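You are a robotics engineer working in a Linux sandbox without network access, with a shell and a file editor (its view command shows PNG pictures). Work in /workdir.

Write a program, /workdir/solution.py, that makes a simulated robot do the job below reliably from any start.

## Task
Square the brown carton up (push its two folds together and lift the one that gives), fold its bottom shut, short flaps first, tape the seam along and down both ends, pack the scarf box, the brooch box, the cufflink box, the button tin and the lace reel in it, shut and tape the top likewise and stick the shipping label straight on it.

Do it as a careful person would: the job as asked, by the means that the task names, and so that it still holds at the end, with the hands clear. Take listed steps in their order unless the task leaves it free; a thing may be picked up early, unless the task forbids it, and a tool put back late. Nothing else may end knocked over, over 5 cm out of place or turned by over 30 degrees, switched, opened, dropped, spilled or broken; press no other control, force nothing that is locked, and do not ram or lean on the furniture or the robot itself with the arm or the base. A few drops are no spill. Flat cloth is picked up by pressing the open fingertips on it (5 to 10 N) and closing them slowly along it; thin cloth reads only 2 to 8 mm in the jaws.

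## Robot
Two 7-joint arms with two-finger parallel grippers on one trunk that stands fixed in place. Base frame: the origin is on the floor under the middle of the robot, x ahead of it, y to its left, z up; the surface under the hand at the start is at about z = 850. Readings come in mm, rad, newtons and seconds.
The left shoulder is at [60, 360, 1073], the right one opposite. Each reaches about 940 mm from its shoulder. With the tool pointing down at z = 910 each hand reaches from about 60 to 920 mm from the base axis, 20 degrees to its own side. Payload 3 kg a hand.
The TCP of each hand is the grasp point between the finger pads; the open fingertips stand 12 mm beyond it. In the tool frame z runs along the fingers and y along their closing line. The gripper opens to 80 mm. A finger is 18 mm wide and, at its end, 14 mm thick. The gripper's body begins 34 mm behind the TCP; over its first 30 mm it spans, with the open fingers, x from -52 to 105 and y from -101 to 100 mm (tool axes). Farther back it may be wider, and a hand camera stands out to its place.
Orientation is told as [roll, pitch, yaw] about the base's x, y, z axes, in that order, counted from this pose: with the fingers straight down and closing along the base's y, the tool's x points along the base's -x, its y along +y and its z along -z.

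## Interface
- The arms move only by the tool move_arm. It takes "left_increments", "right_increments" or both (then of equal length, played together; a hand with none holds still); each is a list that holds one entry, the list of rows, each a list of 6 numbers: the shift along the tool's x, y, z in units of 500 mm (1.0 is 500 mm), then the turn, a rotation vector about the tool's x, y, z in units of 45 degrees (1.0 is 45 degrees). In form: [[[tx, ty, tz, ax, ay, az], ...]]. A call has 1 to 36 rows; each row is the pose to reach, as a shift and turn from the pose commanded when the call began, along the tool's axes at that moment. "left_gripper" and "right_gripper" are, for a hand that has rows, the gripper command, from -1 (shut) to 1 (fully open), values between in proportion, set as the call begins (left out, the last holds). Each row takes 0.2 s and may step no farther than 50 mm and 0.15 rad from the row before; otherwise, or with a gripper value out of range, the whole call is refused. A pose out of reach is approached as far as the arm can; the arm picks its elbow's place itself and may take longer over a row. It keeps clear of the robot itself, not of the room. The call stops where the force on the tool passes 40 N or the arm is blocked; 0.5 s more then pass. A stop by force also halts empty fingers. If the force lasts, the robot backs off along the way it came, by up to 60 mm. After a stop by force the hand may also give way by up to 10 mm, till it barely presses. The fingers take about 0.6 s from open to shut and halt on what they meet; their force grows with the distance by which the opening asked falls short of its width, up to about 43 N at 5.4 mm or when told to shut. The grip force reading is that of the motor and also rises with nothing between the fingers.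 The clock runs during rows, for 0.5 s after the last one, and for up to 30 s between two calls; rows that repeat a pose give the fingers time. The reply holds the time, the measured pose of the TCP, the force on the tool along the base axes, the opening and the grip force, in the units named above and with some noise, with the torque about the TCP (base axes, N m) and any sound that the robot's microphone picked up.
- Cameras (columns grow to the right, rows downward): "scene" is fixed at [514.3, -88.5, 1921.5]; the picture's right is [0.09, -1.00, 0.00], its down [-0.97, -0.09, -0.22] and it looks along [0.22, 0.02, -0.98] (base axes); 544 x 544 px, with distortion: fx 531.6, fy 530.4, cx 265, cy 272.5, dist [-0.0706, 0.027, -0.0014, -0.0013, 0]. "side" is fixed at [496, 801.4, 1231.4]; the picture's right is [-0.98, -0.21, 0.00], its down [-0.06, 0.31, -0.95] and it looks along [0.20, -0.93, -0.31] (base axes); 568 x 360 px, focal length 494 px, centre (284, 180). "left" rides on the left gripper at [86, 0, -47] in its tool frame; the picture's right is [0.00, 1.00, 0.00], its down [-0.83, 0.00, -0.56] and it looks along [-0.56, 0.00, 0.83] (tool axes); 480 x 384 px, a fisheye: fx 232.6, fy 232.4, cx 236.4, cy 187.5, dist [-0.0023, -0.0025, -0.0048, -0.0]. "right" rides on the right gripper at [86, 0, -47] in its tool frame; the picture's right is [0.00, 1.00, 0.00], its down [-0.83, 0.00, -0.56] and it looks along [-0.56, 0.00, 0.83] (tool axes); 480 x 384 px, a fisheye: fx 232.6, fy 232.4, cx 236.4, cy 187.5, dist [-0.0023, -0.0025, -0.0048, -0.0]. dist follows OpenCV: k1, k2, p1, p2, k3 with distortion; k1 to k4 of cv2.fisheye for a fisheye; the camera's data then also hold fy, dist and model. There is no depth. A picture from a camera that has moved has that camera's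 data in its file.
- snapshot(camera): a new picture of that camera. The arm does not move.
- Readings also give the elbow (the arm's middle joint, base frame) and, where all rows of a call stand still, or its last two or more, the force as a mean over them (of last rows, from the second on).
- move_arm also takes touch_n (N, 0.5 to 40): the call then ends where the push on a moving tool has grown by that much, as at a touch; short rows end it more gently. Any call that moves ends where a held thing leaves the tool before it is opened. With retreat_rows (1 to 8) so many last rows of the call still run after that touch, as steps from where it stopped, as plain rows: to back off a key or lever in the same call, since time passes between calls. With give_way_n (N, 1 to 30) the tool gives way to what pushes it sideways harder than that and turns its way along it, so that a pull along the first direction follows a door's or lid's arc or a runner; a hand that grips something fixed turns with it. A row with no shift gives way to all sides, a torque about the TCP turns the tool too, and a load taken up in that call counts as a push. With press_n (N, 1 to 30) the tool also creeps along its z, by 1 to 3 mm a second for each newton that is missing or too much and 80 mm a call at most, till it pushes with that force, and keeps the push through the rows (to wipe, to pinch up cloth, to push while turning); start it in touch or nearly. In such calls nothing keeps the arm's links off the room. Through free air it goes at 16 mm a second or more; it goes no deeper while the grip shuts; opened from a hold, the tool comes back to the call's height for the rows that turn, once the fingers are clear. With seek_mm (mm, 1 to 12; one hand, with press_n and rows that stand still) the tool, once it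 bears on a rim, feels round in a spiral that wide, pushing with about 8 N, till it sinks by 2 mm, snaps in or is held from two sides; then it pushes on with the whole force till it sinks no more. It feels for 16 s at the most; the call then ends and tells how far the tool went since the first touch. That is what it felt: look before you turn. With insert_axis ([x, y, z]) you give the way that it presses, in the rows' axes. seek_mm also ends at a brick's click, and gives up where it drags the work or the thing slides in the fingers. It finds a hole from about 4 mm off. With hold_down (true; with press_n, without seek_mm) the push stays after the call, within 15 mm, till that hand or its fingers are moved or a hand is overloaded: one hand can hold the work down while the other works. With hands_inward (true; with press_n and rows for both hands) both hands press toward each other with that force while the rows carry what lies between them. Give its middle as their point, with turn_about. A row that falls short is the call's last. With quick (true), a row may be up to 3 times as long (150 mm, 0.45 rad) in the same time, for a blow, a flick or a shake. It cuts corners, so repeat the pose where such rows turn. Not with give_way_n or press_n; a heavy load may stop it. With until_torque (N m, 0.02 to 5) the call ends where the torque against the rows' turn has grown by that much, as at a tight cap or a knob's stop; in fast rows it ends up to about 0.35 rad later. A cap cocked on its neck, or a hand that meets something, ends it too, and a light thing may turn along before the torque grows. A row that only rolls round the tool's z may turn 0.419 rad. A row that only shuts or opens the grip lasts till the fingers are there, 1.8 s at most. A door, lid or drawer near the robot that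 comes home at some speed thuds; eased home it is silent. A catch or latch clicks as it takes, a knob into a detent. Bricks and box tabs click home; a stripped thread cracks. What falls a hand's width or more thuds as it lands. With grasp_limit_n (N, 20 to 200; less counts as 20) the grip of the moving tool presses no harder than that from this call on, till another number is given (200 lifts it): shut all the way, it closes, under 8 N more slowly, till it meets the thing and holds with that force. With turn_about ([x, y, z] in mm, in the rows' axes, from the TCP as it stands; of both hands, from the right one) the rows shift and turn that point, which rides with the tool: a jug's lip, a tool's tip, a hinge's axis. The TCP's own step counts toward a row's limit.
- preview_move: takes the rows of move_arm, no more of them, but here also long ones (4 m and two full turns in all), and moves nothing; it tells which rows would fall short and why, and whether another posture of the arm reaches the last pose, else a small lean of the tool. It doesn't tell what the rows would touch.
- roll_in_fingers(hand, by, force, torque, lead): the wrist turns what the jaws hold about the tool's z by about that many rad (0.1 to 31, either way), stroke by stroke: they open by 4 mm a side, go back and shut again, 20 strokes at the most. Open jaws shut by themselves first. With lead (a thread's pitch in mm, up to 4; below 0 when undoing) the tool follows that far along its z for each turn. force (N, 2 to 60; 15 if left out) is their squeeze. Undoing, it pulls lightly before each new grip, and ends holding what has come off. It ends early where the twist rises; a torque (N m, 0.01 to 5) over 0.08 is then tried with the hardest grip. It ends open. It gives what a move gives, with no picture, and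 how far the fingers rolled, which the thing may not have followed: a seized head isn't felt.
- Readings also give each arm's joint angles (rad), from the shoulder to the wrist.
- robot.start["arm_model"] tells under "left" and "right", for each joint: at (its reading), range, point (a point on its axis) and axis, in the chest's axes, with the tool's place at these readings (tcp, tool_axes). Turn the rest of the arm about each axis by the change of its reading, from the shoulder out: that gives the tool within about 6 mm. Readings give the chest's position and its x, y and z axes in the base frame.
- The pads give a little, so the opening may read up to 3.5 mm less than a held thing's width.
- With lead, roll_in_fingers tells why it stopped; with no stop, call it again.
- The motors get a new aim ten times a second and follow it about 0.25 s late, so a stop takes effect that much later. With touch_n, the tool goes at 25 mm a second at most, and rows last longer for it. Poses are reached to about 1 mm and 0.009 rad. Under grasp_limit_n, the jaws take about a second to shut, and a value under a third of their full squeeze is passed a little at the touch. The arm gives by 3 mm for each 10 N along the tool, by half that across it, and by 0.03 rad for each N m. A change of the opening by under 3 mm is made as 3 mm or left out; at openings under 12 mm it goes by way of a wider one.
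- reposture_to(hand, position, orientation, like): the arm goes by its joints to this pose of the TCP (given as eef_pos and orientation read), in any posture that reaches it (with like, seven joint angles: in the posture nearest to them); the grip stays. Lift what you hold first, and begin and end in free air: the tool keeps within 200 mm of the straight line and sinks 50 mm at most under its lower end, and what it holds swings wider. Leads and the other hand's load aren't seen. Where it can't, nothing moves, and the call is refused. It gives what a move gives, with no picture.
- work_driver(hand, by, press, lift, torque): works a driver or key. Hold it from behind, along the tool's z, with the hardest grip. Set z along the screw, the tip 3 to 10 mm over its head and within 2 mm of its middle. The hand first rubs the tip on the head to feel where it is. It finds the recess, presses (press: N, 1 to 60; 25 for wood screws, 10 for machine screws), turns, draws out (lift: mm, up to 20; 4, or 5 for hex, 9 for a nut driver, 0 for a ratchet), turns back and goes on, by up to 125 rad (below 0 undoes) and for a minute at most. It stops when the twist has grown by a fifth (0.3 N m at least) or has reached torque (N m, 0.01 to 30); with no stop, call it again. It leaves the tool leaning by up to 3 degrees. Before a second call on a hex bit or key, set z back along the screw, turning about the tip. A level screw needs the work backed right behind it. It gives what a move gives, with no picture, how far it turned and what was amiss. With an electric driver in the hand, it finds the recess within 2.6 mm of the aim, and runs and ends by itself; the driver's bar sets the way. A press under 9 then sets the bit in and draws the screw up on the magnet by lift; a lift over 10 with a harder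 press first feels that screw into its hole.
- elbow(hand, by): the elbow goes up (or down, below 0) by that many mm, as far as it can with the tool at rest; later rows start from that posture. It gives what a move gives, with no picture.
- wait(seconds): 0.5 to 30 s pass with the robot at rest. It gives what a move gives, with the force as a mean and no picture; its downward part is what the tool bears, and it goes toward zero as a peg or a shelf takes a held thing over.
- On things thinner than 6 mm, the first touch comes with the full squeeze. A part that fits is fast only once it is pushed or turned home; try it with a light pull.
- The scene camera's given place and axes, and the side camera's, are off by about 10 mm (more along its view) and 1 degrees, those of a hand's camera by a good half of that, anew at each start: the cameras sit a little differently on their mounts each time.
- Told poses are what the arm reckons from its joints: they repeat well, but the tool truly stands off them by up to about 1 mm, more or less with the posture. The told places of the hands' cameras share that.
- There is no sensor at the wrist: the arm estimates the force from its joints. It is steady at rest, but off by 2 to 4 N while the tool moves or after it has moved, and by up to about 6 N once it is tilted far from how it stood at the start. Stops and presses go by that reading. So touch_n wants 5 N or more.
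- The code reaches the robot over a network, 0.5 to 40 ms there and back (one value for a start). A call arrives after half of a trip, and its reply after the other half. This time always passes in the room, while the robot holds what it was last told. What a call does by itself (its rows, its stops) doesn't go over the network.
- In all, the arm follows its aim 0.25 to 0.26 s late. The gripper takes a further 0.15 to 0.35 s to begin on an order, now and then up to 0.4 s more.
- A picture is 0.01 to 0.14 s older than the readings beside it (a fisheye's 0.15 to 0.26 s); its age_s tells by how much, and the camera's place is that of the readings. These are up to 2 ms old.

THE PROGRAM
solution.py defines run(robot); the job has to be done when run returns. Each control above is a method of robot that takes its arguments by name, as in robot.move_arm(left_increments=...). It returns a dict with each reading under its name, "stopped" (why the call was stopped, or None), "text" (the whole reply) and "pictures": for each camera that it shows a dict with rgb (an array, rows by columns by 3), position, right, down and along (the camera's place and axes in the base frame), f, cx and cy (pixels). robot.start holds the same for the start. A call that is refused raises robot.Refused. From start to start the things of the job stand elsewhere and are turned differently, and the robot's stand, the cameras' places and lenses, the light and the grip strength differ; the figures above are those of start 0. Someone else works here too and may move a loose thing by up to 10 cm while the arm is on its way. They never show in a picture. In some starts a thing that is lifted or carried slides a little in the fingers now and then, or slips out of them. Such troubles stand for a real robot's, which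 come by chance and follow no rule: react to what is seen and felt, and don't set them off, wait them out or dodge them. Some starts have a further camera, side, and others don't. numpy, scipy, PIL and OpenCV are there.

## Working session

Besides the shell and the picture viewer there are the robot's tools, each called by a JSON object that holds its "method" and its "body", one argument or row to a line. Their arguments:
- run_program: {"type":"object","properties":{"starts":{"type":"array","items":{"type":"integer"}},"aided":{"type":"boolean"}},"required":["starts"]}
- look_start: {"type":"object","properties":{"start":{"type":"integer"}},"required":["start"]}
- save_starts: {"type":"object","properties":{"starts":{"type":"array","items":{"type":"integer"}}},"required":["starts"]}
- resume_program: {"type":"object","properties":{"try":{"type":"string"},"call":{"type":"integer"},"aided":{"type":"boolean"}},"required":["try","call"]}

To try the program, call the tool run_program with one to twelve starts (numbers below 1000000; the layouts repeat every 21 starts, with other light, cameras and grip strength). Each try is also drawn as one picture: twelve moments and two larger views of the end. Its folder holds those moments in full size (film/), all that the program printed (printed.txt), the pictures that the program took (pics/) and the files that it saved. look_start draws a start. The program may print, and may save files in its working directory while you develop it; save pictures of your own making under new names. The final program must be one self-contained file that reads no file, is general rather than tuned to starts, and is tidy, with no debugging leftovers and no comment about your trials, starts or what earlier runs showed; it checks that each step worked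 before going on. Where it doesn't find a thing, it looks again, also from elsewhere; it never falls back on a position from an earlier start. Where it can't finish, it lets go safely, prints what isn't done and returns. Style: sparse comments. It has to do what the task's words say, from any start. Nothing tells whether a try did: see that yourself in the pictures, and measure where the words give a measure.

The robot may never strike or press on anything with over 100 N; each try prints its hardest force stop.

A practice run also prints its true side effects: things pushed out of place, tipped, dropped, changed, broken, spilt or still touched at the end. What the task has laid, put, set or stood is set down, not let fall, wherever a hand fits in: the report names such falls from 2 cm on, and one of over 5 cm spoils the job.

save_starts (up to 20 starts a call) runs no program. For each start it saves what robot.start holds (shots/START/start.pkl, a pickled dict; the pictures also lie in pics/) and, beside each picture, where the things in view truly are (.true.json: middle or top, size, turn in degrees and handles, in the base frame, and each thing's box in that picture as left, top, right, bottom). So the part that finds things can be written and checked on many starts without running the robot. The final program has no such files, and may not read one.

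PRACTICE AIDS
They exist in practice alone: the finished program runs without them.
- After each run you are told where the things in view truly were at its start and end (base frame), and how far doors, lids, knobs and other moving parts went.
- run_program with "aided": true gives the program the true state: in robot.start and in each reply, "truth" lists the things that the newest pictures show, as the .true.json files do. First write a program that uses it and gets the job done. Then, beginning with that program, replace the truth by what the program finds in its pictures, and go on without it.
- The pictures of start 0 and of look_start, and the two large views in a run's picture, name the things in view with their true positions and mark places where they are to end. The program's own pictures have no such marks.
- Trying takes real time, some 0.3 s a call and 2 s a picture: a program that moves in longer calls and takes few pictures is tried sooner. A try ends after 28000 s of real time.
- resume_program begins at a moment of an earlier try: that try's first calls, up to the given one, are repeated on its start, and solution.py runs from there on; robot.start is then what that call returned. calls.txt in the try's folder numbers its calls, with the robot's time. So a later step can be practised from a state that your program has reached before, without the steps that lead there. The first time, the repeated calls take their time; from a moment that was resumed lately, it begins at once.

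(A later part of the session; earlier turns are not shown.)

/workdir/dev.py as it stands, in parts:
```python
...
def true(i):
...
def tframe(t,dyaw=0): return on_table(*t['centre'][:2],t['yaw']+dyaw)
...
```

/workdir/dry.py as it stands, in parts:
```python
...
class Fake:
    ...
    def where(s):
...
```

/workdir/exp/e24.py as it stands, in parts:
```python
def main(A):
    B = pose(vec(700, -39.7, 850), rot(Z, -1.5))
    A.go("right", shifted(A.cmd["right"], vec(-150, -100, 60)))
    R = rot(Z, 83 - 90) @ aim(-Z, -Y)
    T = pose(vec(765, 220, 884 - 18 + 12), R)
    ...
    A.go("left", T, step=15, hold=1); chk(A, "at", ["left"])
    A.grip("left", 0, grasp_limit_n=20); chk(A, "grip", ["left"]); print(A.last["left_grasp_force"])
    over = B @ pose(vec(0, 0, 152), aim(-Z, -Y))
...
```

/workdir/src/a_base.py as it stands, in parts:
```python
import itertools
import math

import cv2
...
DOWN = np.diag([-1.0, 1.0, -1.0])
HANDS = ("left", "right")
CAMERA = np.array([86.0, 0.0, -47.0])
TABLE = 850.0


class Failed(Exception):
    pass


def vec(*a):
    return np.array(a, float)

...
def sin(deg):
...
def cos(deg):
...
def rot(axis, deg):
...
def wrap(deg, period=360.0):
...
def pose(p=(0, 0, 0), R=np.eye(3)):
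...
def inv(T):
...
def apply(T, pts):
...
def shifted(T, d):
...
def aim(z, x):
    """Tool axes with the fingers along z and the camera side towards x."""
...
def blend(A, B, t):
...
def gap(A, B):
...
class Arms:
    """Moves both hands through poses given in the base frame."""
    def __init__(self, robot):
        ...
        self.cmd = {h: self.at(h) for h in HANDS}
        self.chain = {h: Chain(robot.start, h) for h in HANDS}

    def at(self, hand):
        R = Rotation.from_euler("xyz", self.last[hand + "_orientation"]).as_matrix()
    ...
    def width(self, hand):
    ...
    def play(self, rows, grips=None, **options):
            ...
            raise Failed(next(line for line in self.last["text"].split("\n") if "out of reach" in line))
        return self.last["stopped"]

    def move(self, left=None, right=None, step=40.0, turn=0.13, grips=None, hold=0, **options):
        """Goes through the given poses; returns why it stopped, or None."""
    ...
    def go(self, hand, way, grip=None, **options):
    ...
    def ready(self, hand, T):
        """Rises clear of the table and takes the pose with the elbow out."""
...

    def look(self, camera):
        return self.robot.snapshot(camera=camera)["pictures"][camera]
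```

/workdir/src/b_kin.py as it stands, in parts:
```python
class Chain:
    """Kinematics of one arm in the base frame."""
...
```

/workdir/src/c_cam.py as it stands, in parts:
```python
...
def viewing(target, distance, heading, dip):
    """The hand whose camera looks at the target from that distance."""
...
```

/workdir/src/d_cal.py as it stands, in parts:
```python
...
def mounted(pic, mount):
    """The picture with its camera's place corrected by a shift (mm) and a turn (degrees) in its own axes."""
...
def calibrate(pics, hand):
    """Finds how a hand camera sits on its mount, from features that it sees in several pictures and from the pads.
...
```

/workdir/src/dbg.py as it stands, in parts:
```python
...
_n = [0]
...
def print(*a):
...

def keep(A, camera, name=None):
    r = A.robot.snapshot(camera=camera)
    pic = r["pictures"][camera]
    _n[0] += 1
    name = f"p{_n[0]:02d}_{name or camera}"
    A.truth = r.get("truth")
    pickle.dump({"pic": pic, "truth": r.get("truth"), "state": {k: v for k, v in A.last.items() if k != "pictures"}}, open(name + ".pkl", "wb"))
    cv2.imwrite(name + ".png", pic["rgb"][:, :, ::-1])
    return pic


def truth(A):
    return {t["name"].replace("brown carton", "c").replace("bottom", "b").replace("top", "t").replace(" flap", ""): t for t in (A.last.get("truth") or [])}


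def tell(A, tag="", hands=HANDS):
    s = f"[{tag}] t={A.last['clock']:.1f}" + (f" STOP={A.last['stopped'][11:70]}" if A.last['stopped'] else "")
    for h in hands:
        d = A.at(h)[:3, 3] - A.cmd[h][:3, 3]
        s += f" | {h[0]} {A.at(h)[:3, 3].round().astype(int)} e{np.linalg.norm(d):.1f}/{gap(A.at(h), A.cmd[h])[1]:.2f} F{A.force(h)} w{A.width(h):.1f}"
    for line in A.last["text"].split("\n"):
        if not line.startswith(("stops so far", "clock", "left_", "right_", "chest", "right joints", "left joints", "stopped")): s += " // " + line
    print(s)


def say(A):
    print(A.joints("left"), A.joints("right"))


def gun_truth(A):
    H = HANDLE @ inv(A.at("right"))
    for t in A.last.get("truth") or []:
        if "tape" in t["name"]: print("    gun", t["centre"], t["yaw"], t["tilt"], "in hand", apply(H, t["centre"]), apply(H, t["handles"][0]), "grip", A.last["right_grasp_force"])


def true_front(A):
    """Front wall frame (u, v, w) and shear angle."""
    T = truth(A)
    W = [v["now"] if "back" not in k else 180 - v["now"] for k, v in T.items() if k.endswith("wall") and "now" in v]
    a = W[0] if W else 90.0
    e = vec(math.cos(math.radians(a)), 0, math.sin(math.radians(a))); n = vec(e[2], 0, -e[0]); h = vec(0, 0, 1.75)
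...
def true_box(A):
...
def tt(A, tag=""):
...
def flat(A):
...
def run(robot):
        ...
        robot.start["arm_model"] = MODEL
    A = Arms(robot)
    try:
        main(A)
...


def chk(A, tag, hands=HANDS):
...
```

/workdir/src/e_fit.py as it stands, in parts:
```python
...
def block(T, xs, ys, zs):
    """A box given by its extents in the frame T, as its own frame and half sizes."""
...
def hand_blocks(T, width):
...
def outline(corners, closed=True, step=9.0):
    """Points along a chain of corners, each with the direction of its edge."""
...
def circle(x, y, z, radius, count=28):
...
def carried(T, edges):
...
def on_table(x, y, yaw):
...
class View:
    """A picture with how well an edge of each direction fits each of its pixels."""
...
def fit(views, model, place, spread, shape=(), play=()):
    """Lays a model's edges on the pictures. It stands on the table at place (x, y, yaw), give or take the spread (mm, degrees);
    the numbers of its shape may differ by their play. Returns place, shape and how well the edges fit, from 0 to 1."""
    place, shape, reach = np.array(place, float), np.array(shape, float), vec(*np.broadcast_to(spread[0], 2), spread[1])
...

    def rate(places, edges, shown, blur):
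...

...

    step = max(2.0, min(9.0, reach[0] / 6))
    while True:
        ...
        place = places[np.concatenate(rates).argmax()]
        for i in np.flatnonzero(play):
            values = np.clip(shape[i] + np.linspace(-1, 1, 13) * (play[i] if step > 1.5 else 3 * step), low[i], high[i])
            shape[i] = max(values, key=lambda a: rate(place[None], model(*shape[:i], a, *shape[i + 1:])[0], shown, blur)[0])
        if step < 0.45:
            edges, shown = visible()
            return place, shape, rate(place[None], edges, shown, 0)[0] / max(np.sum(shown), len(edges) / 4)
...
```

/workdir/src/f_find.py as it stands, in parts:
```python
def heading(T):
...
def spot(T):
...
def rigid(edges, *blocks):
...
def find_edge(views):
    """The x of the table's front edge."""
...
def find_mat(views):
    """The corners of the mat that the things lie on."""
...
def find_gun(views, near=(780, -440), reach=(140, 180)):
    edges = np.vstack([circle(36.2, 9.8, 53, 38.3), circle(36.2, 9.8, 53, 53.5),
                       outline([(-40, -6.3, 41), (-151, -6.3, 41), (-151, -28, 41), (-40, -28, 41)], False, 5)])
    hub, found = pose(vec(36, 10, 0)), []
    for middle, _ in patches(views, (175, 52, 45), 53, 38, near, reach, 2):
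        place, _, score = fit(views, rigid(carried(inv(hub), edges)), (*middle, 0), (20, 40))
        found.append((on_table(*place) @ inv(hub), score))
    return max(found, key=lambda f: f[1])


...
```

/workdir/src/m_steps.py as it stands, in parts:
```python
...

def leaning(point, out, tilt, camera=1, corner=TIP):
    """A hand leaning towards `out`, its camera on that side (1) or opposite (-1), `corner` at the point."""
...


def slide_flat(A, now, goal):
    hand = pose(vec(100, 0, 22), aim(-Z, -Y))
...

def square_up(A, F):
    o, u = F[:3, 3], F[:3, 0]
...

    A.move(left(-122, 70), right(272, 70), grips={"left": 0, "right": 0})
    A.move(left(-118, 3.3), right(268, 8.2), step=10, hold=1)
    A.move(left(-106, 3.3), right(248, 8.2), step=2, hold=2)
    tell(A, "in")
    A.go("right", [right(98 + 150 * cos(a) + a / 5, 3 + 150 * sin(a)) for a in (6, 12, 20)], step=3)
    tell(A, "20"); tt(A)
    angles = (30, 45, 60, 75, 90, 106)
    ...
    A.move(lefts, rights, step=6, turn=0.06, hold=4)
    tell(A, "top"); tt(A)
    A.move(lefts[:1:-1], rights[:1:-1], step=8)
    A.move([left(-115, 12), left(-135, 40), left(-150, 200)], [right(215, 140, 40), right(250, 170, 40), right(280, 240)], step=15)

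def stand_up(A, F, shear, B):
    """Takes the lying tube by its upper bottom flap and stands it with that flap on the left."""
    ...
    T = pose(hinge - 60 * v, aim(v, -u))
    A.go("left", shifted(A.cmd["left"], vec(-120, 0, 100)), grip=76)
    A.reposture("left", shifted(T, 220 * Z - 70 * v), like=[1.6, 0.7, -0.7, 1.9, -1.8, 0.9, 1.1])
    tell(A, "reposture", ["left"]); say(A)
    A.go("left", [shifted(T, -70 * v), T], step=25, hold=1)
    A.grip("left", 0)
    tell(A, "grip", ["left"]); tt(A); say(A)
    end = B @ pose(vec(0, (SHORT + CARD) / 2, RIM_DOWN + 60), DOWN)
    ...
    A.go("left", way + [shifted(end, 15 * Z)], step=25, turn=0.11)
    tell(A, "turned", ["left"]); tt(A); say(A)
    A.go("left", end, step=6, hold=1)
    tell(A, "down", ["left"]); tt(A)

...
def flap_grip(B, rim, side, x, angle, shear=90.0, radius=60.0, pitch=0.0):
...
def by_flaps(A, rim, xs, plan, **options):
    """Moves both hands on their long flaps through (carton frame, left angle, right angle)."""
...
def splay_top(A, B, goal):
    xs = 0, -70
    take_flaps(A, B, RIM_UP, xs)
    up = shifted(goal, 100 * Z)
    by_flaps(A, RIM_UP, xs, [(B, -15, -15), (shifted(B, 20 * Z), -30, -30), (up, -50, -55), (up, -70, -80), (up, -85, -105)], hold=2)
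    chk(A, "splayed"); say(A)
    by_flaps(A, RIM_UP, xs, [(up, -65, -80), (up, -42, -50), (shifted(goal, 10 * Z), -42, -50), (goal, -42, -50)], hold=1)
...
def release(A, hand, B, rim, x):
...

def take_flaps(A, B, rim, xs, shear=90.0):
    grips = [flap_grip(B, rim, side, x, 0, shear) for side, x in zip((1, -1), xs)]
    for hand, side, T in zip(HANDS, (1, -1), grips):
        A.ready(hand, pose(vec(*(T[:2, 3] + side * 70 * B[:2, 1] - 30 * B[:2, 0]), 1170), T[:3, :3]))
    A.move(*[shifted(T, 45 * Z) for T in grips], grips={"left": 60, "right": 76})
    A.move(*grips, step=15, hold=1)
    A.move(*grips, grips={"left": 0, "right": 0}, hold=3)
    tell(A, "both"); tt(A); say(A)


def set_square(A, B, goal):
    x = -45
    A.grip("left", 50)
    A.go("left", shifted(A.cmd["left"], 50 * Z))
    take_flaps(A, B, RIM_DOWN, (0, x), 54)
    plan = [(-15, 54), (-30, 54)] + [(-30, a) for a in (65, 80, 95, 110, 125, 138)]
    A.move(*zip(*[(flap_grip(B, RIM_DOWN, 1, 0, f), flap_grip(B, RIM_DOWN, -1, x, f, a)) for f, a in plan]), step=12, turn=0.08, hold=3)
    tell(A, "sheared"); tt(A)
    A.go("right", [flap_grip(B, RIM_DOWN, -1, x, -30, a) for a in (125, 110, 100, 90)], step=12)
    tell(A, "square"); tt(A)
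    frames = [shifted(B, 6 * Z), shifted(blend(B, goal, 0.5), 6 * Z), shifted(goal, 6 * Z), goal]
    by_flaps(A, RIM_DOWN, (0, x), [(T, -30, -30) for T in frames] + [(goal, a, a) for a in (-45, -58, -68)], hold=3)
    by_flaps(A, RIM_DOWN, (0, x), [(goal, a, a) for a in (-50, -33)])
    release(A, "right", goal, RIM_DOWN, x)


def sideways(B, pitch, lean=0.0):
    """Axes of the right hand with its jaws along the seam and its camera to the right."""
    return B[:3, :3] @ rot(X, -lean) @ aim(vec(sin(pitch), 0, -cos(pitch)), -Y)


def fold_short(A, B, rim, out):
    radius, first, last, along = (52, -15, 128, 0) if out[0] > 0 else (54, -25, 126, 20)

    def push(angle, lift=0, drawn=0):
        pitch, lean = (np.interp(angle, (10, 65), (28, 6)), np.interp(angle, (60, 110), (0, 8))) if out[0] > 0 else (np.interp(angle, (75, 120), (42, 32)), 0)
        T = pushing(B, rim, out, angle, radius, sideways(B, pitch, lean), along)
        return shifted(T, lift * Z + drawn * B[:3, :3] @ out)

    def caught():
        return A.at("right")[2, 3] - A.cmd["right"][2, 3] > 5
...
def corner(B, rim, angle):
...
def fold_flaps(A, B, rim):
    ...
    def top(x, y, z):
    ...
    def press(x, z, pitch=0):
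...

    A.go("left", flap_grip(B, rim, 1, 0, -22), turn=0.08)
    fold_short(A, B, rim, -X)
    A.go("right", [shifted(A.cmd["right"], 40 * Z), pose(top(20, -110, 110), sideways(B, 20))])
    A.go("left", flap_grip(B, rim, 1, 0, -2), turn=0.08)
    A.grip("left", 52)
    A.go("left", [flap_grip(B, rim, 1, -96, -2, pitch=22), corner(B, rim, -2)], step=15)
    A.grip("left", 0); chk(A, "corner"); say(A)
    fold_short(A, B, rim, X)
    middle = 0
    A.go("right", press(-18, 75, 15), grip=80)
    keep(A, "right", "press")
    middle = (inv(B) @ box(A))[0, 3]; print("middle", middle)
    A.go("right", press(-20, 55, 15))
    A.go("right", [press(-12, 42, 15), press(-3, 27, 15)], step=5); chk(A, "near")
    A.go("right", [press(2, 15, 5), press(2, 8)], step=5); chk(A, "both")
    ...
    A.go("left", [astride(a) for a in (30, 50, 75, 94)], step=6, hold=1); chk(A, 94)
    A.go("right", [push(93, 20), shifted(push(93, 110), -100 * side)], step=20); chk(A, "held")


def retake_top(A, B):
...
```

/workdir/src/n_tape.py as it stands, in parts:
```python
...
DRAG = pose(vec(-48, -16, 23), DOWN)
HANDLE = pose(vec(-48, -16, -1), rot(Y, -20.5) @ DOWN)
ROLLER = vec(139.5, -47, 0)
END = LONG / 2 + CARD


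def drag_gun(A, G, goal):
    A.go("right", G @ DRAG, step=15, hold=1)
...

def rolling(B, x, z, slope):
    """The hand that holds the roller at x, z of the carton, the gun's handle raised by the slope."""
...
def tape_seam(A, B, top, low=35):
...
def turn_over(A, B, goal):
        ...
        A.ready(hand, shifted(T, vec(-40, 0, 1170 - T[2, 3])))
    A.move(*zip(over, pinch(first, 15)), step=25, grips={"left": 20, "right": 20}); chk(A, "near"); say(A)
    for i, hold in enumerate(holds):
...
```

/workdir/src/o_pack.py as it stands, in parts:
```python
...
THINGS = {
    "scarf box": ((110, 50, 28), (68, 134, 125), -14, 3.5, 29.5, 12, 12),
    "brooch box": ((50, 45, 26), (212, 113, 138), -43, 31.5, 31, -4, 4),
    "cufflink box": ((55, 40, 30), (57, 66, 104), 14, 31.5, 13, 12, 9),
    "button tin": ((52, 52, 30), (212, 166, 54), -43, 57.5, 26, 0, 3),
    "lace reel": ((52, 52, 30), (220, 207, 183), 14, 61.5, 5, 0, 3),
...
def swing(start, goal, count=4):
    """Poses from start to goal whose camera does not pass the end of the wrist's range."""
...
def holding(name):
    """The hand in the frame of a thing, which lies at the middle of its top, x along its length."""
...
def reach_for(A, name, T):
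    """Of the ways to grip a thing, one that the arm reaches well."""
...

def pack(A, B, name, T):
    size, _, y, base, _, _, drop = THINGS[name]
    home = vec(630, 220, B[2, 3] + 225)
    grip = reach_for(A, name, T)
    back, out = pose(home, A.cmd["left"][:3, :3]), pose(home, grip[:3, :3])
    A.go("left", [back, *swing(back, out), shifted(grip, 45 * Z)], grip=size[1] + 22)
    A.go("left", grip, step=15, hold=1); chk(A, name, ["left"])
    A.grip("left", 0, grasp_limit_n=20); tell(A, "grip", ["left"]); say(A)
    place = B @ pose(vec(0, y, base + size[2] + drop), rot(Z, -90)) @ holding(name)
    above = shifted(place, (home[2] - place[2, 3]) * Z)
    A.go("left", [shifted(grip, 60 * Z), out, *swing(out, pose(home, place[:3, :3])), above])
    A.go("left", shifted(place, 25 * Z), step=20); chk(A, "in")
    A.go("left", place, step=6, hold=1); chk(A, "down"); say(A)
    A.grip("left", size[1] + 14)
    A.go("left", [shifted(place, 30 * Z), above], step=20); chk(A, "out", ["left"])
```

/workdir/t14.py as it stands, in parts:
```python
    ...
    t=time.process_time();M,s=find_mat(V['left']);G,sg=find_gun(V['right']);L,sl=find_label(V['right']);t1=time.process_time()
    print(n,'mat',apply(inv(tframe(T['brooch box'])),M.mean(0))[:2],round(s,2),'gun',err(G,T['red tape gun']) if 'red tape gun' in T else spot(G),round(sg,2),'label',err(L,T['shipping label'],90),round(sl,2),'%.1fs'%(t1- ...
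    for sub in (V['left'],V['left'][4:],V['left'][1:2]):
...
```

```bash
cd /workdir
python3 - <<'E'
s=open('/workdir/src/e_fit.py').read()
a=s.index("        for i in np.flatnonzero(play):"); b=s.index("        if step < 0.45:")
s=s[:a]+'''        for i in np.flatnonzero(play):
            n = round(play[i] / step / 0.8) if step > 1.4 else 4
            values = np.clip(shape[i] + 0.8 * step * np.arange(-n, n + 1), low[i], high[i])
            shape[i] = max(values, key=lambda a: rate(place[None], model(*shape[:i], a, *shape[i + 1:])[0], shown, blur)[0])
'''+s[b:]
s=s.replace("step = max(2.0, min(9.0, reach[0] / 6))","step = max(3.0, min(9.0, reach[0] / 6))").replace("the numbers of its shape may","the angles of its shape may")
open('/workdir/src/e_fit.py','w').write(s)

s=open('/workdir/src/a_base.py').read()
s=s.replace("import itertools\nimport math\n","import functools\nimport itertools\nimport math\nimport types\n")
s=s.replace("TABLE = 850.0\n",'''TABLE = 850.0
TIP = np.array([0.0, 0.0, 12.0])

# The carton, in mm. Its creases lie at the inner faces of the card.
LONG, SHORT, CARD, FLAP = 220.0, 150.0, 3.5, 75.0
WALL, SUNK = 101.4, 4.1
RIM_UP, RIM_DOWN = CARD + WALL, FLAP + WALL
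END = LONG / 2 + CARD
''')
s=s.replace('''        self.chain = {h: Chain(robot.start, h) for h in HANDS}
''','''        self.chain = {h: Chain(robot.start, h) for h in HANDS}
        self.mount = {h: np.zeros(6) for h in HANDS}
''')
s=s.replace('''        return self.last["stopped"]

''','''        if self.last["stopped"] and "touch_n" not in options:
            raise Failed(self.last["stopped"])
        return self.last["stopped"]

''')
s=s.replace('''    def look(self, camera):
        return self.robot.snapshot(camera=camera)["pictures"][camera]
''','''    def picture(self, hand):
        return self.robot.snapshot(camera=hand)["pictures"][hand]

    def blocks(self):
        return [b for h in HANDS for b in hand_blocks(self.at(h), self.width(h))]

    def look(self, hand, way=None, **options):
        if way is not None:
            self.go(hand, way, hold=2, **options)
        return View(mounted(self.picture(hand), self.mount[hand]), self.blocks())
''')
open('/workdir/src/a_base.py','w').write(s)

s=open('/workdir/src/m_steps.py').read()
s="\n\n"+s[s.index("def leaning"):]
open('/workdir/src/m_steps.py','w').write(s)
s=open('/workdir/src/n_tape.py').read()
s=s.replace("END = LONG / 2 + CARD\n","")
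open('/workdir/src/n_tape.py','w').write(s)
E
cat >> src/f_find.py <<'E'


@functools.cache
def sheet(length, height):
    return np.vstack([outline([(-length / 2, y, 0), (-length / 2, y, height), (length / 2, y, height), (length / 2, y, 0)], step=12)
                      for y in (0, CARD)])


def carton(rim, shear, *flaps, frame=pose()):
    """The standing carton, x along it. Its upper flaps (near, far, left, right) are folded inwards by these angles."""
    across, end = -SHORT * vec(cos(shear), sin(shear), 0), vec(sin(shear), -cos(shear), 0)
    sides = ((across / 2 - LONG / 2 * X, -end, SHORT, SUNK), (across / 2 + LONG / 2 * X, end, SHORT, SUNK), (0, Y, LONG, 0), (across, -Y, LONG, 0))
    panels = []
    for (middle, out, length, sunk), angle in zip(sides, flaps):
        side = frame @ pose(middle + SHORT / 2 * Y, np.column_stack([vec(out[1], -out[0], 0), out, Z]))
        panels += [(side @ pose(sunk * Z), length, rim - 2 * sunk), (side @ pose((rim - sunk) * Z, rot(X, angle)), length - 5, FLAP)]
    return (np.vstack([carried(T, sheet(length, height)) for T, length, height in panels]),
            [block(T, (-length / 2, length / 2), (0, CARD), (0, height)) for T, length, height in panels])


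def find_carton(views, near, rim, shape, play, spread=(12, 6)):
    place, shape, score = fit(views, functools.partial(carton, rim), spot(near), spread, shape, play)
    return on_table(*place), shape, score


def find_tube(views, near):
    """The frame of the opened carton that lies on its long wall, and the angle at which its short walls stand."""
    lying = pose(vec(0, -FLAP - WALL / 2, SHORT / 2 + CARD), rot(X, -90))
    place, shape, score = fit(views, lambda a: carton(RIM_DOWN, 180 - a, 0, 0, 0, 0, frame=lying), spot(near), (25, 10), (50,), (45,))
    return on_table(*place), shape[0], score
E
python3 - <<'E'
import re
s=open('/workdir/src/m_steps.py').read()
a=s.index("def slide_flat"); b=s.index("def square_up")
s=s[:a]+'''def slide_flat(A, now, goal, edge):
    """Drags the flat carton to its place, turning it near the table's edge where there is room."""
    hand, middle = pose(vec(100, 0, 22), aim(-Z, -Y)), pose(75 * X)
    free = vec(min(edge + 115, now[0, 3] + 20), (goal @ middle)[1, 3], TABLE)
    way = [pose(free, T[:3, :3]) @ inv(middle) for T in (now, goal)] if gap(now, goal)[1] > 0.15 else []
    A.go("right", [shifted(now @ hand, 50 * Z), shifted(now @ hand, 12 * Z)], grip=80)
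    if not A.go("right", shifted(now @ hand, -14 * Z), step=4, touch_n=6):
        raise Failed("the fingers don't meet the flat carton")
    hand[2, 3] += A.at("right")[2, 3] - (now @ hand)[2, 3] - 3
    A.go("right", [T @ hand for T in (now, *way, goal)], step=8, turn=0.03, hold=1); chk(A, "slid", ["right"])
    A.go("right", shifted(goal @ hand, 60 * Z))


'''+s[b:]
s=s.replace('''    A.move(left(-122, 70), right(272, 70), grips={"left": 0, "right": 0})
''','''    A.move([left(-150, 180), left(-122, 70)], [right(250, 180), right(272, 70)], grips={"left": 0, "right": 0})
''')
s=s.replace('''    tell(A, "in")''','''    chk(A, "in")''').replace('''tell(A, "20"); tt(A)''','chk(A, 20)').replace('''tell(A, "top"); tt(A)''','chk(A, "top")')
s=s.replace('''left(-150, 200)], [right(215, 140, 40), right(250, 170, 40), right(280, 240)], step=15)''','''left(-160, 270)], [right(215, 140, 40), right(250, 170, 40), right(280, 280)], step=15, hold=2)''')
s=s.replace('''    A.go("left", shifted(A.cmd["left"], vec(-120, 0, 100)), grip=76)''','''    A.go("left", shifted(A.cmd["left"], vec(-120, 0, 30)), grip=76)''')
s=s.replace('''    tell(A, "reposture", ["left"]); say(A)\n''','')
s=s.replace('''    tell(A, "grip", ["left"]); tt(A); say(A)''','''    chk(A, "grip", ["left"])''').replace('''    tell(A, "turned", ["left"]); tt(A); say(A)\n''','').replace('''    tell(A, "down", ["left"]); tt(A)''','''    chk(A, "down", ["left"])''')
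a=s.index("def take_flaps"); b=s.index("def sideways")
s=s[:a]+'''def take_flaps(A, B, rim, xs, shear=90.0):
    """Looks at the open carton and takes both long flaps. Returns its frame and shear."""
    views = []
    for hand, side, x in zip(HANDS, (1, -1), xs):
        T = flap_grip(B, rim, side, x, 0, shear)
        A.ready(hand, pose(vec(*(T[:2, 3] + side * 60 * B[:2, 1] - 80 * B[:2, 0]), TABLE + max(rim + 180, 320)), T[:3, :3]))
    A.move(A.cmd["left"], A.cmd["right"], grips={"left": 80, "right": 80}, hold=2)
    B, shape = see_carton([A.look(h) for h in HANDS], B, rim, (shear, 0, 0, 0, 0), (20, 12, 12, 12, 12), (25, 10))
    grips = [flap_grip(B, rim, side, x, 0, shape[0]) for side, x in zip((1, -1), xs)]
    A.move(*[shifted(T, 45 * Z) for T in grips], grips={"left": 60, "right": 60})
    A.move(*grips, step=15, hold=1)
    A.move(*grips, grips={"left": 0, "right": 0}, hold=3); chk(A, "both")
    return B, shape[0]


def set_square(A, B, goal, shear):
    x = -45
    A.grip("left", 50)
    A.go("left", shifted(A.cmd["left"], 50 * Z))
    B, shear = take_flaps(A, B, RIM_DOWN, (0, x), shear)
    plan = [(-15, shear)] + [(-30, a) for a in np.linspace(shear, 146, 8)]
    A.move(*zip(*[(flap_grip(B, RIM_DOWN, 1, 0, f), flap_grip(B, RIM_DOWN, -1, x, f, a)) for f, a in plan]), step=12, turn=0.08, hold=3)
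    chk(A, "sheared")
    A.go("right", [flap_grip(B, RIM_DOWN, -1, x, -30, a) for a in (135, 125, 110, 100, 90)], step=12)
    chk(A, "square")
    frames = [shifted(B, 6 * Z), shifted(blend(B, goal, 0.5), 6 * Z), shifted(goal, 6 * Z), goal]
    by_flaps(A, RIM_DOWN, (0, x), [(T, -30, -30) for T in frames] + [(goal, a, a) for a in (-45, -58, -68)], hold=3)
    by_flaps(A, RIM_DOWN, (0, x), [(goal, a, a) for a in (-50, -33)])
    release(A, "right", goal, RIM_DOWN, x)


def see_carton(views, B, rim, shape, play, spread=(12, 6)):
    B, shape, score = find_carton(views, B, rim, shape, play, spread)
    B, shape = note_carton(views, B, rim, shape, score)
    return B, shape


def watch(A, B, rim, shape, play):
    """Looks at the carton from its right side."""
    T = viewing(apply(B, (rim - 10) * Z), 300, heading(B) + 65, 50)
    here = A.cmd["right"]
    return see_carton([A.look("right", [shifted(here, max(0, T[2, 3] - 40 - here[2, 3]) * Z), T], grip=80)], B, rim, shape, play)


'''+s[b:]
s=s.replace('''    take_flaps(A, B, RIM_UP, xs)
''','''    B, _ = take_flaps(A, B, RIM_UP, xs)
''').replace('''chk(A, "splayed"); say(A)''','chk(A, "splayed")')
a=s.index('''    A.go("left", flap_grip(B, rim, 1, 0, -22), turn=0.08)'''); b=s.index('''    A.go("right", press(-20, 55, 15))''')
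s=s[:a]+'''    A.go("left", flap_grip(B, rim, 1, 0, -22), turn=0.08)
    B, _ = watch(A, B, rim, (88, 0, 0, -22, -33), (10, 15, 15, 6, 15))
    fold_short(A, B, rim, -X)
    A.go("right", [shifted(A.cmd["right"], 40 * Z), pose(top(20, -110, 110), sideways(B, 20))])
    A.go("left", flap_grip(B, rim, 1, 0, -2), turn=0.08)
    A.grip("left", 52)
    A.go("left", [flap_grip(B, rim, 1, -96, -2, pitch=22), corner(B, rim, -2)], step=15)
    A.grip("left", 0); chk(A, "corner")
    seen, _ = watch(A, B, rim, (88, 60, 0, -2, -33), (10, 35, 15, 6, 15))
    fold_short(A, seen, rim, X)
    seen, _ = watch(A, seen, rim, (88, 60, 60, -2, -33), (10, 35, 35, 6, 15))
    middle = (inv(B) @ seen)[0, 3]
    A.go("right", press(-18, 75, 15))
'''+s[b:]
s=s.replace('''step=20); chk(A, "held")
''','''step=20); chk(A, "held")
    return watch(A, seen, rim, (90, 90, 90, 90, 90), (4, 0, 0, 10, 10))[0]
''')
open('/workdir/src/m_steps.py','w').write(s)

s=open('/workdir/src/n_tape.py').read()
a=s.index("def drag_gun"); b=s.index("def rolling")
s=s[:a]+'''def gun_way(G):
    """From the gun's place out to where the hand has room for a deep grip."""
    return [G, shifted(G, vec(-46, 4, 0)), shifted(G, vec(-46, 66, 0))]


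def drag_gun(A, way):
    A.go("right", way[0] @ DRAG, step=15, hold=1)
    A.grip("right", 0)
    A.go("right", [shifted(G @ DRAG, Z) for G in way[1:]], step=10, hold=1)
    A.grip("right", 45)


def take_gun(A, G):
    A.ready("right", viewing(apply(G, -20 * X), 380, heading(G), 60))
    G, score = find_gun([A.look("right", viewing(apply(G, -20 * X), 250, heading(G), 58), grip=80)], apply(G, 36 * X)[:2], 130)
    note("red tape gun", G, score)
    G2, score = find_gun([A.look("right", shifted(G @ DRAG, 47 * Z), grip=45)], apply(G, 36 * X)[:2], 130)
    note("red tape gun", G2, score)
    way = gun_way(G)
    drag_gun(A, way)
    A.go("right", [shifted(way[-1] @ HANDLE, 12 * Z), way[-1] @ HANDLE], step=5, turn=0.08, hold=1)
    A.grip("right", 0); chk(A, "gripped", ["right"])
    A.go("right", shifted(way[-1] @ HANDLE, 30 * Z), step=8)
    return G


def put_gun(A, G):
    way = gun_way(G)[::-1]
    here, over = A.cmd["right"], shifted(way[0] @ HANDLE, 120 * Z)
    A.go("right", [shifted(blend(here, over, 0.5), vec(0, -40, 70)), over, shifted(way[0] @ HANDLE, 15 * Z)], step=30, turn=0.11)
    A.go("right", way[0] @ HANDLE, step=4, hold=1); chk(A, "down", ["right"])
    A.grip("right", 45)
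    A.go("right", shifted(way[0] @ HANDLE, 15 * Z), step=8)
    drag_gun(A, way)
    A.go("right", shifted(G @ DRAG, 100 * Z), step=20)


'''+s[b:]
s=s.replace('''chk(A, "down"); say(A)''','chk(A, "down")').replace('''chk(A, "near"); say(A)''','chk(A, "near")')
open('/workdir/src/n_tape.py','w').write(s)
s=open('/workdir/src/f_find.py').read()
s=s.replace("found.append((on_table(*place) @ inv(hub), score))","found.append((on_table(*place) @ pose(vec(-36, -10, 29)), score))")
s=s.replace('''    edges = np.vstack([circle(36.2, 9.8, 53, 38.3), circle(36.2, 9.8, 53, 53.5),
                       outline([(-40, -6.3, 41), (-151, -6.3, 41), (-151, -28, 41), (-40, -28, 41)], False, 5)])
    hub, found = pose(vec(36, 10, 0)), []
''','''    edges = np.vstack([circle(0, 0, 53, 38.3), circle(0, 0, 53, 53.5),
                       outline([(-76, -16, 41), (-187, -16, 41), (-187, -38, 41), (-76, -38, 41)], False, 5)])
    found = []
''').replace("rigid(carried(inv(hub), edges))","rigid(edges)")
open('/workdir/src/f_find.py','w').write(s)
E
cat > src/p_label.py <<'E'


def take_label(A, L):
    A.ready("right", viewing(L[:3, 3], 330, 10, 56))
    L, score = find_label([A.look("right", viewing(L[:3, 3], 210, heading(L) + 30, 52), grip=80)], L[:2, 3], 130)
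    note("shipping label", L, score, 90)
    R = aim(vec(cos(40), 0, -sin(40)), -Y)
    T = L @ pose(vec(-39, 10, 5) - R @ TIP, R)
    A.go("right", [shifted(T, vec(-70, 0, 120)), shifted(T, vec(-30, 0, 10))], grip=44)
    A.go("right", T, step=10, hold=1)
    A.grip("right", 0); chk(A, "label", ["right"]); keep(A, "right")
    A.go("right", [shifted(T, vec(-10, 0, 20)), shifted(T, vec(-20, 0, 60))], step=6)
    A.go("right", shifted(T, vec(-60, 0, 150)), step=15); keep(A, "right")


def stick_label(A, B):
    L = B @ pose(vec(-5, -27, RIM_UP + 1.6))

    def hold(pitch, z):
        R = aim(vec(cos(pitch), 0, -sin(pitch)), -Y)
        return L @ pose(vec(-19, 10, z) - R @ vec(0, 0, 32), R)

    def dab(x, z):
        return L @ pose(vec(x, 0, z + 10.5), DOWN)

    A.go("right", [shifted(hold(30, 100), vec(0, -100, 30)), hold(30, 100)], step=25); keep(A, "right")
    A.go("right", [hold(30, 70), hold(32, 45), hold(40, 22)], step=6)
    A.go("right", [hold(50, 3), hold(50, -4), hold(50, 1)], step=3)
    A.grip("right", 14)
    here = A.cmd["right"]
    A.go("right", [shifted(here, -d * here[:3, 2]) for d in (10, 20, 30, 90)], step=10)
    A.go("right", dab(-45, 60), grip=30)
    for x in (-45, 0, 45):
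        A.go("right", [dab(x, 8), dab(x, -4)], step=6, hold=1); chk(A, x, ["right"])
        A.go("right", dab(x, 8))
    A.go("right", dab(0, 100))
E
cat > src/r_job.py <<'E'


def survey(A, room):
    """Looks over the table, learns how the hands' cameras sit, and picks the places to work at."""
    targets = vec(720, 170, TABLE), vec(730, -270, TABLE)
    angles = (380, 0, 66), (340, -50, 56), (270, -10, 50), (340, 45, 58), (300, 5, 68)
    for hand, target in zip(HANDS, targets):
        A.ready(hand, viewing(target, *angles[0]))
    pics, blocks = {h: [] for h in HANDS}, []
    for angle in angles:
        A.move(*[viewing(target, *angle) for target in targets], grips={"left": 80, "right": 80}, hold=2)
        blocks.append(A.blocks())
        for hand in HANDS:
            pics[hand].append(A.picture(hand))
    views = {}
    for hand in HANDS:
        A.mount[hand], _ = calibrate(pics[hand], A.at(hand))
        views[hand] = [View(mounted(pic, A.mount[hand]), b) for pic, b in zip(pics[hand], blocks)]
    room.edge, _ = find_edge(views["left"] + views["right"])
    room.mat, _ = find_mat(views["left"])
    room.gun, _ = find_gun(views["right"])
    room.label, _ = find_label(views["right"])
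    room.carton, _ = find_flat(views["right"], on_table(720, -50, -90), ((130, 190), 45))
    room.things = {name: find_thing(views["left"], name, room.mat.mean(0)[:2], 220)[0] for name in THINGS}
    left, right = room.mat[:, 1].min(), room.gun[1, 3] + 64
    room.flat = on_table(np.clip(700, room.edge + 135, room.edge + 155), min(max(-15, right + 345), left - 160), -90)
    room.work = on_table(np.clip(room.edge + 125, 645, 700), np.clip(left - 130, -90, -40), -11)
    print("edge", room.edge, "mat", left, "gun", spot(room.gun), "label", spot(room.label), "carton", spot(room.carton), "flat", spot(room.flat), "work", spot(room.work))


def open_carton(A, room):
    F = room.carton
    for _ in range(3):
        if gap(F, room.flat)[0] < 12 and gap(F, room.flat)[1] < 0.05:
            break
        slide_flat(A, F, room.flat, room.edge)
        F, score = find_flat([A.look("right", viewing(apply(room.flat, 95 * X), 330, 0, 66))], room.flat, (110, 30))
        note("brown carton", F, score)
    square_up(A, F)
    F, shear, score = find_tube([A.look("left")], F)
    F, shear = note_tube(F, shear, score)
    standing = on_table(*room.work[:2, 3], 15)
    stand_up(A, F, shear, standing)
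    set_square(A, standing, room.work, shear + 3)


def shut_bottom(A, room):
    room.carton = fold_flaps(A, room.work, RIM_DOWN)


def tape(A, room, rim):
    room.gun = take_gun(A, room.gun)
    tape_seam(A, room.carton, rim + CARD)
    put_gun(A, room.gun)
    A.ready("left", viewing(apply(room.carton, rim * Z), 330, heading(room.carton) - 20, 50))
    room.carton, _ = watch(A, room.carton, rim, (90, 90, 90, 90, 90), (4, 0, 0, 10, 10))
    A.look("left", viewing(apply(room.carton, vec(-60, 0, rim - 20)), 280, heading(room.carton) - 20, 36), grip=80)


def tape_bottom(A, room):
    tape(A, room, RIM_DOWN)


def turn_up(A, room):
    upright = on_table(*room.work[:2, 3], 0)
    turn_over(A, room.carton, upright)
    splay_top(A, upright, room.work)


def fill(A, room):
    for name in THINGS:
        room.things[name] = pack(A, room.work, name, room.things[name])


def shut_top(A, room):
    retake_top(A, room.work)
    room.carton = fold_flaps(A, room.work, RIM_UP)


def tape_top(A, room):
    tape(A, room, RIM_UP)


def label(A, room):
    take_label(A, room.label)
    stick_label(A, room.carton)
    watch(A, room.carton, RIM_UP, (90, 90, 90, 90, 90), (4, 0, 0, 10, 10))


STEPS = [survey, open_carton, shut_bottom, tape_bottom, turn_up, fill, shut_top, tape_top, label]
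E
python3 - <<'E'
s=open('/workdir/src/o_pack.py').read()
a=s.index("def pack(")
s=s[:a]+'''def pack(A, B, name, T):
    size, _, y, base, _, _, drop = THINGS[name]
    home = vec(630, 220, B[2, 3] + 225)
    grip = reach_for(A, name, T)
    back, out = pose(home, A.cmd["left"][:3, :3]), pose(home, grip[:3, :3])
    T, score, share = find_thing([A.look("left", [back, *swing(back, out), shifted(grip, 70 * Z)], grip=80)], name, T[:2, 3], 120)
    note(name, T, score, 0, share)
    grip = reach_for(A, name, T)
    A.go("left", shifted(grip, 45 * Z), grip=size[1] + 22)
    A.go("left", grip, step=15, hold=1)
    A.grip("left", 0, grasp_limit_n=20); chk(A, name, ["left"])
    place = B @ pose(vec(0, y, base + size[2] + drop), rot(Z, -90)) @ holding(name)
    above = shifted(place, (home[2] - place[2, 3]) * Z)
    A.go("left", [shifted(grip, 60 * Z), out, *swing(out, pose(home, place[:3, :3])), above]); keep(A, "left")
    A.go("left", shifted(place, 25 * Z), step=20)
    A.go("left", place, step=6, hold=1); chk(A, "down")
    A.grip("left", size[1] + 14)
    A.go("left", [shifted(place, 30 * Z), above], step=20, hold=2); keep(A, "left")
    return place @ inv(holding(name))
'''
open('/workdir/src/o_pack.py','w').write(s)

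s=open('/workdir/src/dbg.py').read()
a=s.index("def keep("); b=s.index("def truth(")
s=s[:a]+'''def keep(A, camera, name=None):
    r = A.robot.snapshot(camera=camera)
    pic = r["pictures"][camera]
    _n[0] += 1
    name = f"p{_n[0]:02d}_{name or camera}"
    A.truth = r.get("truth")
    if A.truth is not None: A.last["truth"] = A.truth
    pickle.dump({"pic": pic, "truth": r.get("truth"), "mount": A.mount.get(camera), "state": {k: v for k, v in A.last.items() if k != "pictures"}}, open(name + ".pkl", "wb"))
    cv2.imwrite(name + ".png", pic["rgb"][:, :, ::-1])
    return pic


Arms.picture = keep
USE_TRUTH = False
FIRST, LAST, STATE = 0, 99, None


def note(name, T, score, dyaw=0, *more):
    t = [t for t in _A.truth or [] if t["name"] == name]
    e = None
    if t and T is not None:
        e = spot(inv(on_table(*t[0]["centre"][:2], t[0]["yaw"] + dyaw)) @ T); e[2] = wrap(e[2], 180)
    print(f"SEEN p{_n[0]} {name}", None if T is None else spot(T), "err", e, "score %.2f" % score, *["%.2f" % m for m in more])


def true_carton(A, B, rim):
    F, a = true_front(A)
    if F is None: return None
    T = truth(A); C = true_box(A); flipped = C[2, 2] < 0
    yaw = heading(C); back = abs(wrap(yaw - heading(B))) > 90
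    shear = a if flipped else 180 - a
    e = "b" if flipped else "t"
    order = ["left", "right"][::-1 if back else 1] + ["front", "back"][::-1 if back != flipped else 1]
    flaps = [T.get(f"c {n} {e}", {}).get("now", np.nan) for n in order]
    M = on_table(*C[:2, 3], yaw + 180 * back) @ pose(vec(75 * cos(shear), 75 * sin(shear) - 75, 0))
    return M, vec(shear, *flaps)


def note_carton(views, B, rim, shape, score):
    t = true_carton(_A, B, rim)
    pickle.dump((len(views), B, rim, shape), open(f"p{_n[0]:02d}.fit", "wb"))
    print(f"SEEN p{_n[0]} carton", spot(B), shape.round().astype(int), "score %.2f" % score, *(["err", spot(inv(t[0]) @ B), (shape - t[1]).round()] if t else []))
    return (t[0], np.where(np.isnan(t[1]), shape, t[1])) if t and USE_TRUTH else (B, shape)


def note_tube(F, shear, score):
    F0, a = true_front(_A)
    print(f"SEEN p{_n[0]} tube", spot(F), "%.0f score %.2f" % (shear, score), *(["err", spot(inv(flat(_A)) @ F), round(shear - a)] if F0 is not None else []))
    return (flat(_A), a) if F0 is not None and USE_TRUTH else (F, shear)


def main(A):
    room = types.SimpleNamespace()
    if STATE:
        A.mount, room, A.cmd = pickle.loads(STATE)
    for i, step in enumerate(STEPS):
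        if FIRST <= i <= LAST:
            pickle.dump((A.mount, room, A.cmd), open(f"state{i}.bin", "wb"))
            print(f"=== {i} {step.__name__} t={A.last['clock']:.1f}")
            step(A, room)
    pickle.dump((A.mount, room, A.cmd), open(f"state{LAST + 1}.bin", "wb"))
    print(f"=== end t={A.last['clock']:.1f}")


'''+s[b:]
s=s.replace('''    A = Arms(robot)
''','''    global _A
    A = _A = Arms(robot)
''')
open('/workdir/src/dbg.py','w').write(s)
E
cat > exp/all.py <<'E'
USE_TRUTH = True
E
cat > t16.py <<'E'
exec(open('dev.py').read()); exec(open('dry.py').read())
note=lambda *a:None
Arms.look=lambda s,h,way=None,**o:(s.go(h,way,hold=2,**o) if way is not None else None)
see_carton=lambda views,B,rim,shape,play,spread=0:(B,np.array(shape,float))
note_tube=lambda F,s,c:(F,s)
find_tube=lambda v,F:(F,52,1)
find_flat=lambda v,F,s:(F,1)
find_gun=lambda *a:(room.gun,1)
find_label=lambda *a:(room.label,1)
find_thing=lambda v,n,*a:(room.things[n],1,1)
_mv=Fake.move_arm
def mv(s,**k):
    r=_mv(s,**k)
    if 'touch_n' in k: r['stopped']='touch'
    return r
Fake.move_arm=mv
_tg,_pg=take_gun,put_gun
def take_gun(A,G): r=_tg(A,G); Fake.gun=True; return r
def put_gun(A,G): _pg(A,G); Fake.gun=False
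n=int(sys.argv[1]); edge=float(sys.argv[2]); T=true(n)
room=types.SimpleNamespace(edge=edge)
room.things={k:shifted(tframe(T[k]),(8+THINGS[k][0][2])*Z) for k in THINGS}
room.mat=apply(tframe(T['brooch box']),[(-48,-126,0),(143,-126,0),(143,126,0),(-48,126,0)])
room.gun=shifted(on_table(edge+200,float(sys.argv[3]),0),29*Z); room.label=shifted(tframe(T['shipping label'],90),75*Z)
room.carton=tframe(T['brown carton'])
left, right = room.mat[:, 1].min(), room.gun[1, 3] + 64
room.flat = on_table(np.clip(700, room.edge + 135, room.edge + 155), min(max(-15, right + 345), left - 160), -90)
room.work = on_table(np.clip(room.edge + 125, 645, 700), np.clip(left - 130, -90, -40), -11)
print(spot(room.flat),spot(room.work))
A=Arms(Fake()); Fake.near=10
for h,t in zip(HANDS,(vec(720, 170, TABLE), vec(730, -270, TABLE))): A.ready(h,viewing(t,300,5,68))
for st in STEPS[1:]:
    print('==',st.__name__,A.robot.clock,A.robot.calls); st(A,room)
E
sed -i 's/for _f in sorted(glob.glob(.*/for _f in sorted(glob.glob("\/workdir\/src\/[a-z]_*.py")): exec(compile(open(_f).read(),_f,"exec"))/' dev.py
time python3 t16.py 1 551 -543 2>&1 | cut -c1-200
```

```text
[700.   -83.15 -90.  ] [676.   -53.15 -11.  ]
== open_carton 6.9 1
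  ~~ hands 9 cam/bar mv:13:r=_mv(s,**k)
  ~~ hands 9 cam/bar mv:13:r=_mv(s,**k)
  ~~ hands 9 cam/bar mv:13:r=_mv(s,**k)
== shut_bottom 102.1 33
  ~~ hands 9 black/bar mv:13:r=_mv(s,**k)
== tape_bottom 187.10000000000002 77
  ~~ hands -3 bar/bar mv:13:r=_mv(s,**k)
== turn_up 284.90000000000003 117
== fill 342.2000000000002 138
  !! left miss 0 q4 1.25 j7 0.02 [ 677.  -49. 1075.] [ 0.1  0.7  0.7  1.2 -0.2  1.2  2.1] mv:13:r=_mv(s,**k)
  !! left miss 0 q4 1.29 j7 0.02 [677. -49. 941.] [ 0.1  0.8  0.6  1.4 -0.3  1.   2.1] mv:13:r=_mv(s,**k)
  !! left miss 0 q4 1.42 j7 0.02 [677. -49. 916.] [ 0.1  0.8  0.6  1.4 -0.3  0.9  2.1] mv:13:r=_mv(s,**k)
  !! left miss 0 q4 1.43 j7 0.02 [677. -49. 916.] [ 0.1  0.8  0.6  1.4 -0.3  0.9  2.1] mv:13:r=_mv(s,**k)
  !! left miss 0 q4 1.25 j7 0.02 [ 677.  -49. 1075.] [ 0.1  0.7  0.7  1.2 -0.2  1.2  2.1] mv:13:r=_mv(s,**k)
  !! left miss 0 q4 1.18 j7 0.02 [ 679.  -38. 1075.] [ 0.2  0.7  0.5  1.2 -0.2  1.3  2.1] mv:13:r=_mv(s,**k)
  !! left miss 0 q4 1.23 j7 0.02 [679. -38. 962.] [ 0.2  0.7  0.4  1.4 -0.2  1.1  2.1] mv:13:r=_mv(s,**k)
  !! left miss 0 q4 1.37 j7 0.02 [679. -38. 937.] [ 0.2  0.8  0.4  1.4 -0.2  1.   2.1] mv:13:r=_mv(s,**k)
  !! left miss 0 q4 1.38 j7 0.02 [679. -38. 937.] [ 0.2  0.8  0.4  1.4 -0.2  1.   2.1] mv:13:r=_mv(s,**k)
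  !! left miss 0 q4 1.18 j7 0.02 [ 679.  -38. 1075.] [ 0.2  0.7  0.5  1.2 -0.2  1.3  2. ] mv:13:r=_mv(s,**k)
== shut_top 445.7000000000002 183
  !! left miss 0 q4 1.16 j7 0.02 [ 620.  -38. 1160.] [ 0.3  0.4  0.4  1.3 -0.1  1.4  2.1] mv:13:r=_mv(s,**k)
  ~~ hands 9 black/bar mv:13:r=_mv(s,**k)
== tape_top 544.1000000000003 233
  ~~ hands -3 bar/bar mv:13:r=_mv(s,**k)
== label 642.6000000000001 274
  !! right miss 0 q4 1.73 j6 0.02 [ 622.  -60. 1072.] [ 1.5  0.6 -0.8  1.7  2.2 -0.6 -2.9] mv:13:r=_mv(s,**k)
  ~~ hands -19 bar/wrist mv:13:r=_mv(s,**k)
  ~~ arms -49 right j6/hand row 14/17 mv:13:r=_mv(s,**k)
  !! right miss 0 q4 1.66 j6 0.02 [625. -61. 999.] [ 1.2  0.6 -0.6  1.7  2.4 -0.6 -3.1] mv:13:r=_mv(s,**k)
  ~~ hands -20 bar/wrist mv:13:r=_mv(s,**k)
  ~~ arms -53 left j6/fore row 11/14 mv:13:r=_mv(s,**k)
  !! right miss 12 q4 1.54 j5 0.02 [629. -61. 982.] [ 1.2  0.7 -0.6  1.5  2.8 -0.6 -3.6] mv:13:r=_mv(s,**k)
  ~~ hands -20 bar/wrist mv:13:r=_mv(s,**k)
  ~~ arms -51 right j6/hand row 5/11 mv:13:r=_mv(s,**k)
  !! right miss 12 q4 1.54 j5 0.02 [629. -61. 982.] [ 1.2  0.7 -0.6  1.5  2.8 -0.6 -3.6] mv:13:r=_mv(s,**k)
  ~~ hands -19 bar/wrist mv:13:r=_mv(s,**k)
  ~~ arms -48 right j6/hand row 1/4 mv:13:r=_mv(s,**k)
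  !! right miss 30 q4 1.57 j5 0.02 [ 572.  -50. 1051.] [ 1.5  0.5 -0.9  1.7  2.8 -0.6 -3.6] mv:13:r=_mv(s,**k)
  ~~ hands -20 bar/wrist mv:13:r=_mv(s,**k)
  ~~ arms -81 left j7/j6 row 9/9 mv:13:r=_mv(s,**k)
  !! right miss 157 q4 1.73 j5 0.02 [ 622.  -70. 1027.] [ 0.2  0.4  0.3  1.7  2.8 -0.6 -2.2] mv:13:r=_mv(s,**k)
  ~~ hands -39 wrist/wrist mv:13:r=_mv(s,**k)
  ~~ arms -75 left j7/j6 row 1/13 mv:13:r=_mv(s,**k)
  !! right miss 155 q4 1.69 j5 0.02 [622. -70. 963.] [ 0.3  0.5  0.3  1.7  2.8 -0.6 -2.2] mv:13:r=_mv(s,**k)
  ~~ arms -43 right j6/hand row 9/12 mv:13:r=_mv(s,**k)
  !! right miss 138 q4 1.70 j5 0.02 [622. -70. 975.] [ 0.3  0.5  0.3  1.7  2.8 -0.6 -2.2] mv:13:r=_mv(s,**k)
  ~~ arms -43 right j6/hand row 1/1 mv:13:r=_mv(s,**k)
  !! right miss 150 q4 1.59 j5 0.02 [666. -79. 963.] [ 0.3  0.6  0.3  1.6  2.8 -0.6 -2.3] mv:13:r=_mv(s,**k)
  ~~ arms -43 right j6/hand row 2/11 mv:13:r=_mv(s,**k)
  !! right miss 150 q4 1.60 j5 0.02 [666. -79. 975.] [ 0.3  0.6  0.3  1.6  2.8 -0.6 -2.3] mv:13:r=_mv(s,**k)
  ~~ arms -22 right j6/hand row 1/1 mv:13:r=_mv(s,**k)
  !! right miss 164 q4 1.48 j5 0.02 [710. -87. 963.] [ 0.3  0.7  0.2  1.5  2.8 -0.6 -2.3] mv:13:r=_mv(s,**k)
  ~~ arms -14 right j6/hand row 2/11 mv:13:r=_mv(s,**k)
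  !! right miss 164 q4 1.49 j5 0.02 [710. -87. 975.] [ 0.2  0.6  0.3  1.5  2.8 -0.6 -2.3] mv:13:r=_mv(s,**k)
  ~~ arms 10 right paddle/hand row 1/1 mv:13:r=_mv(s,**k)
  !! right miss 184 q4 1.55 j5 0.02 [ 666.  -79. 1067.] [ 0.2  0.4  0.3  1.7  2.8 -0.6 -2.3] mv:13:r=_mv(s,**k)
  ~~ arms -6 right j6/hand row 3/3 mv:13:r=_mv(s,**k)
  !! right miss 208 q4 1.66 j5 0.02 [ 616. -136. 1137.] [-0.2  0.2  0.6  1.8  2.8 -0.6 -3.6] mv:13:r=_mv(s,**k)
  ~~ arms 1 right j6/hand row 6/12 mv:13:r=_mv(s,**k)
real	0m9.414s
user	0m9.463s
sys	0m0.068s
```

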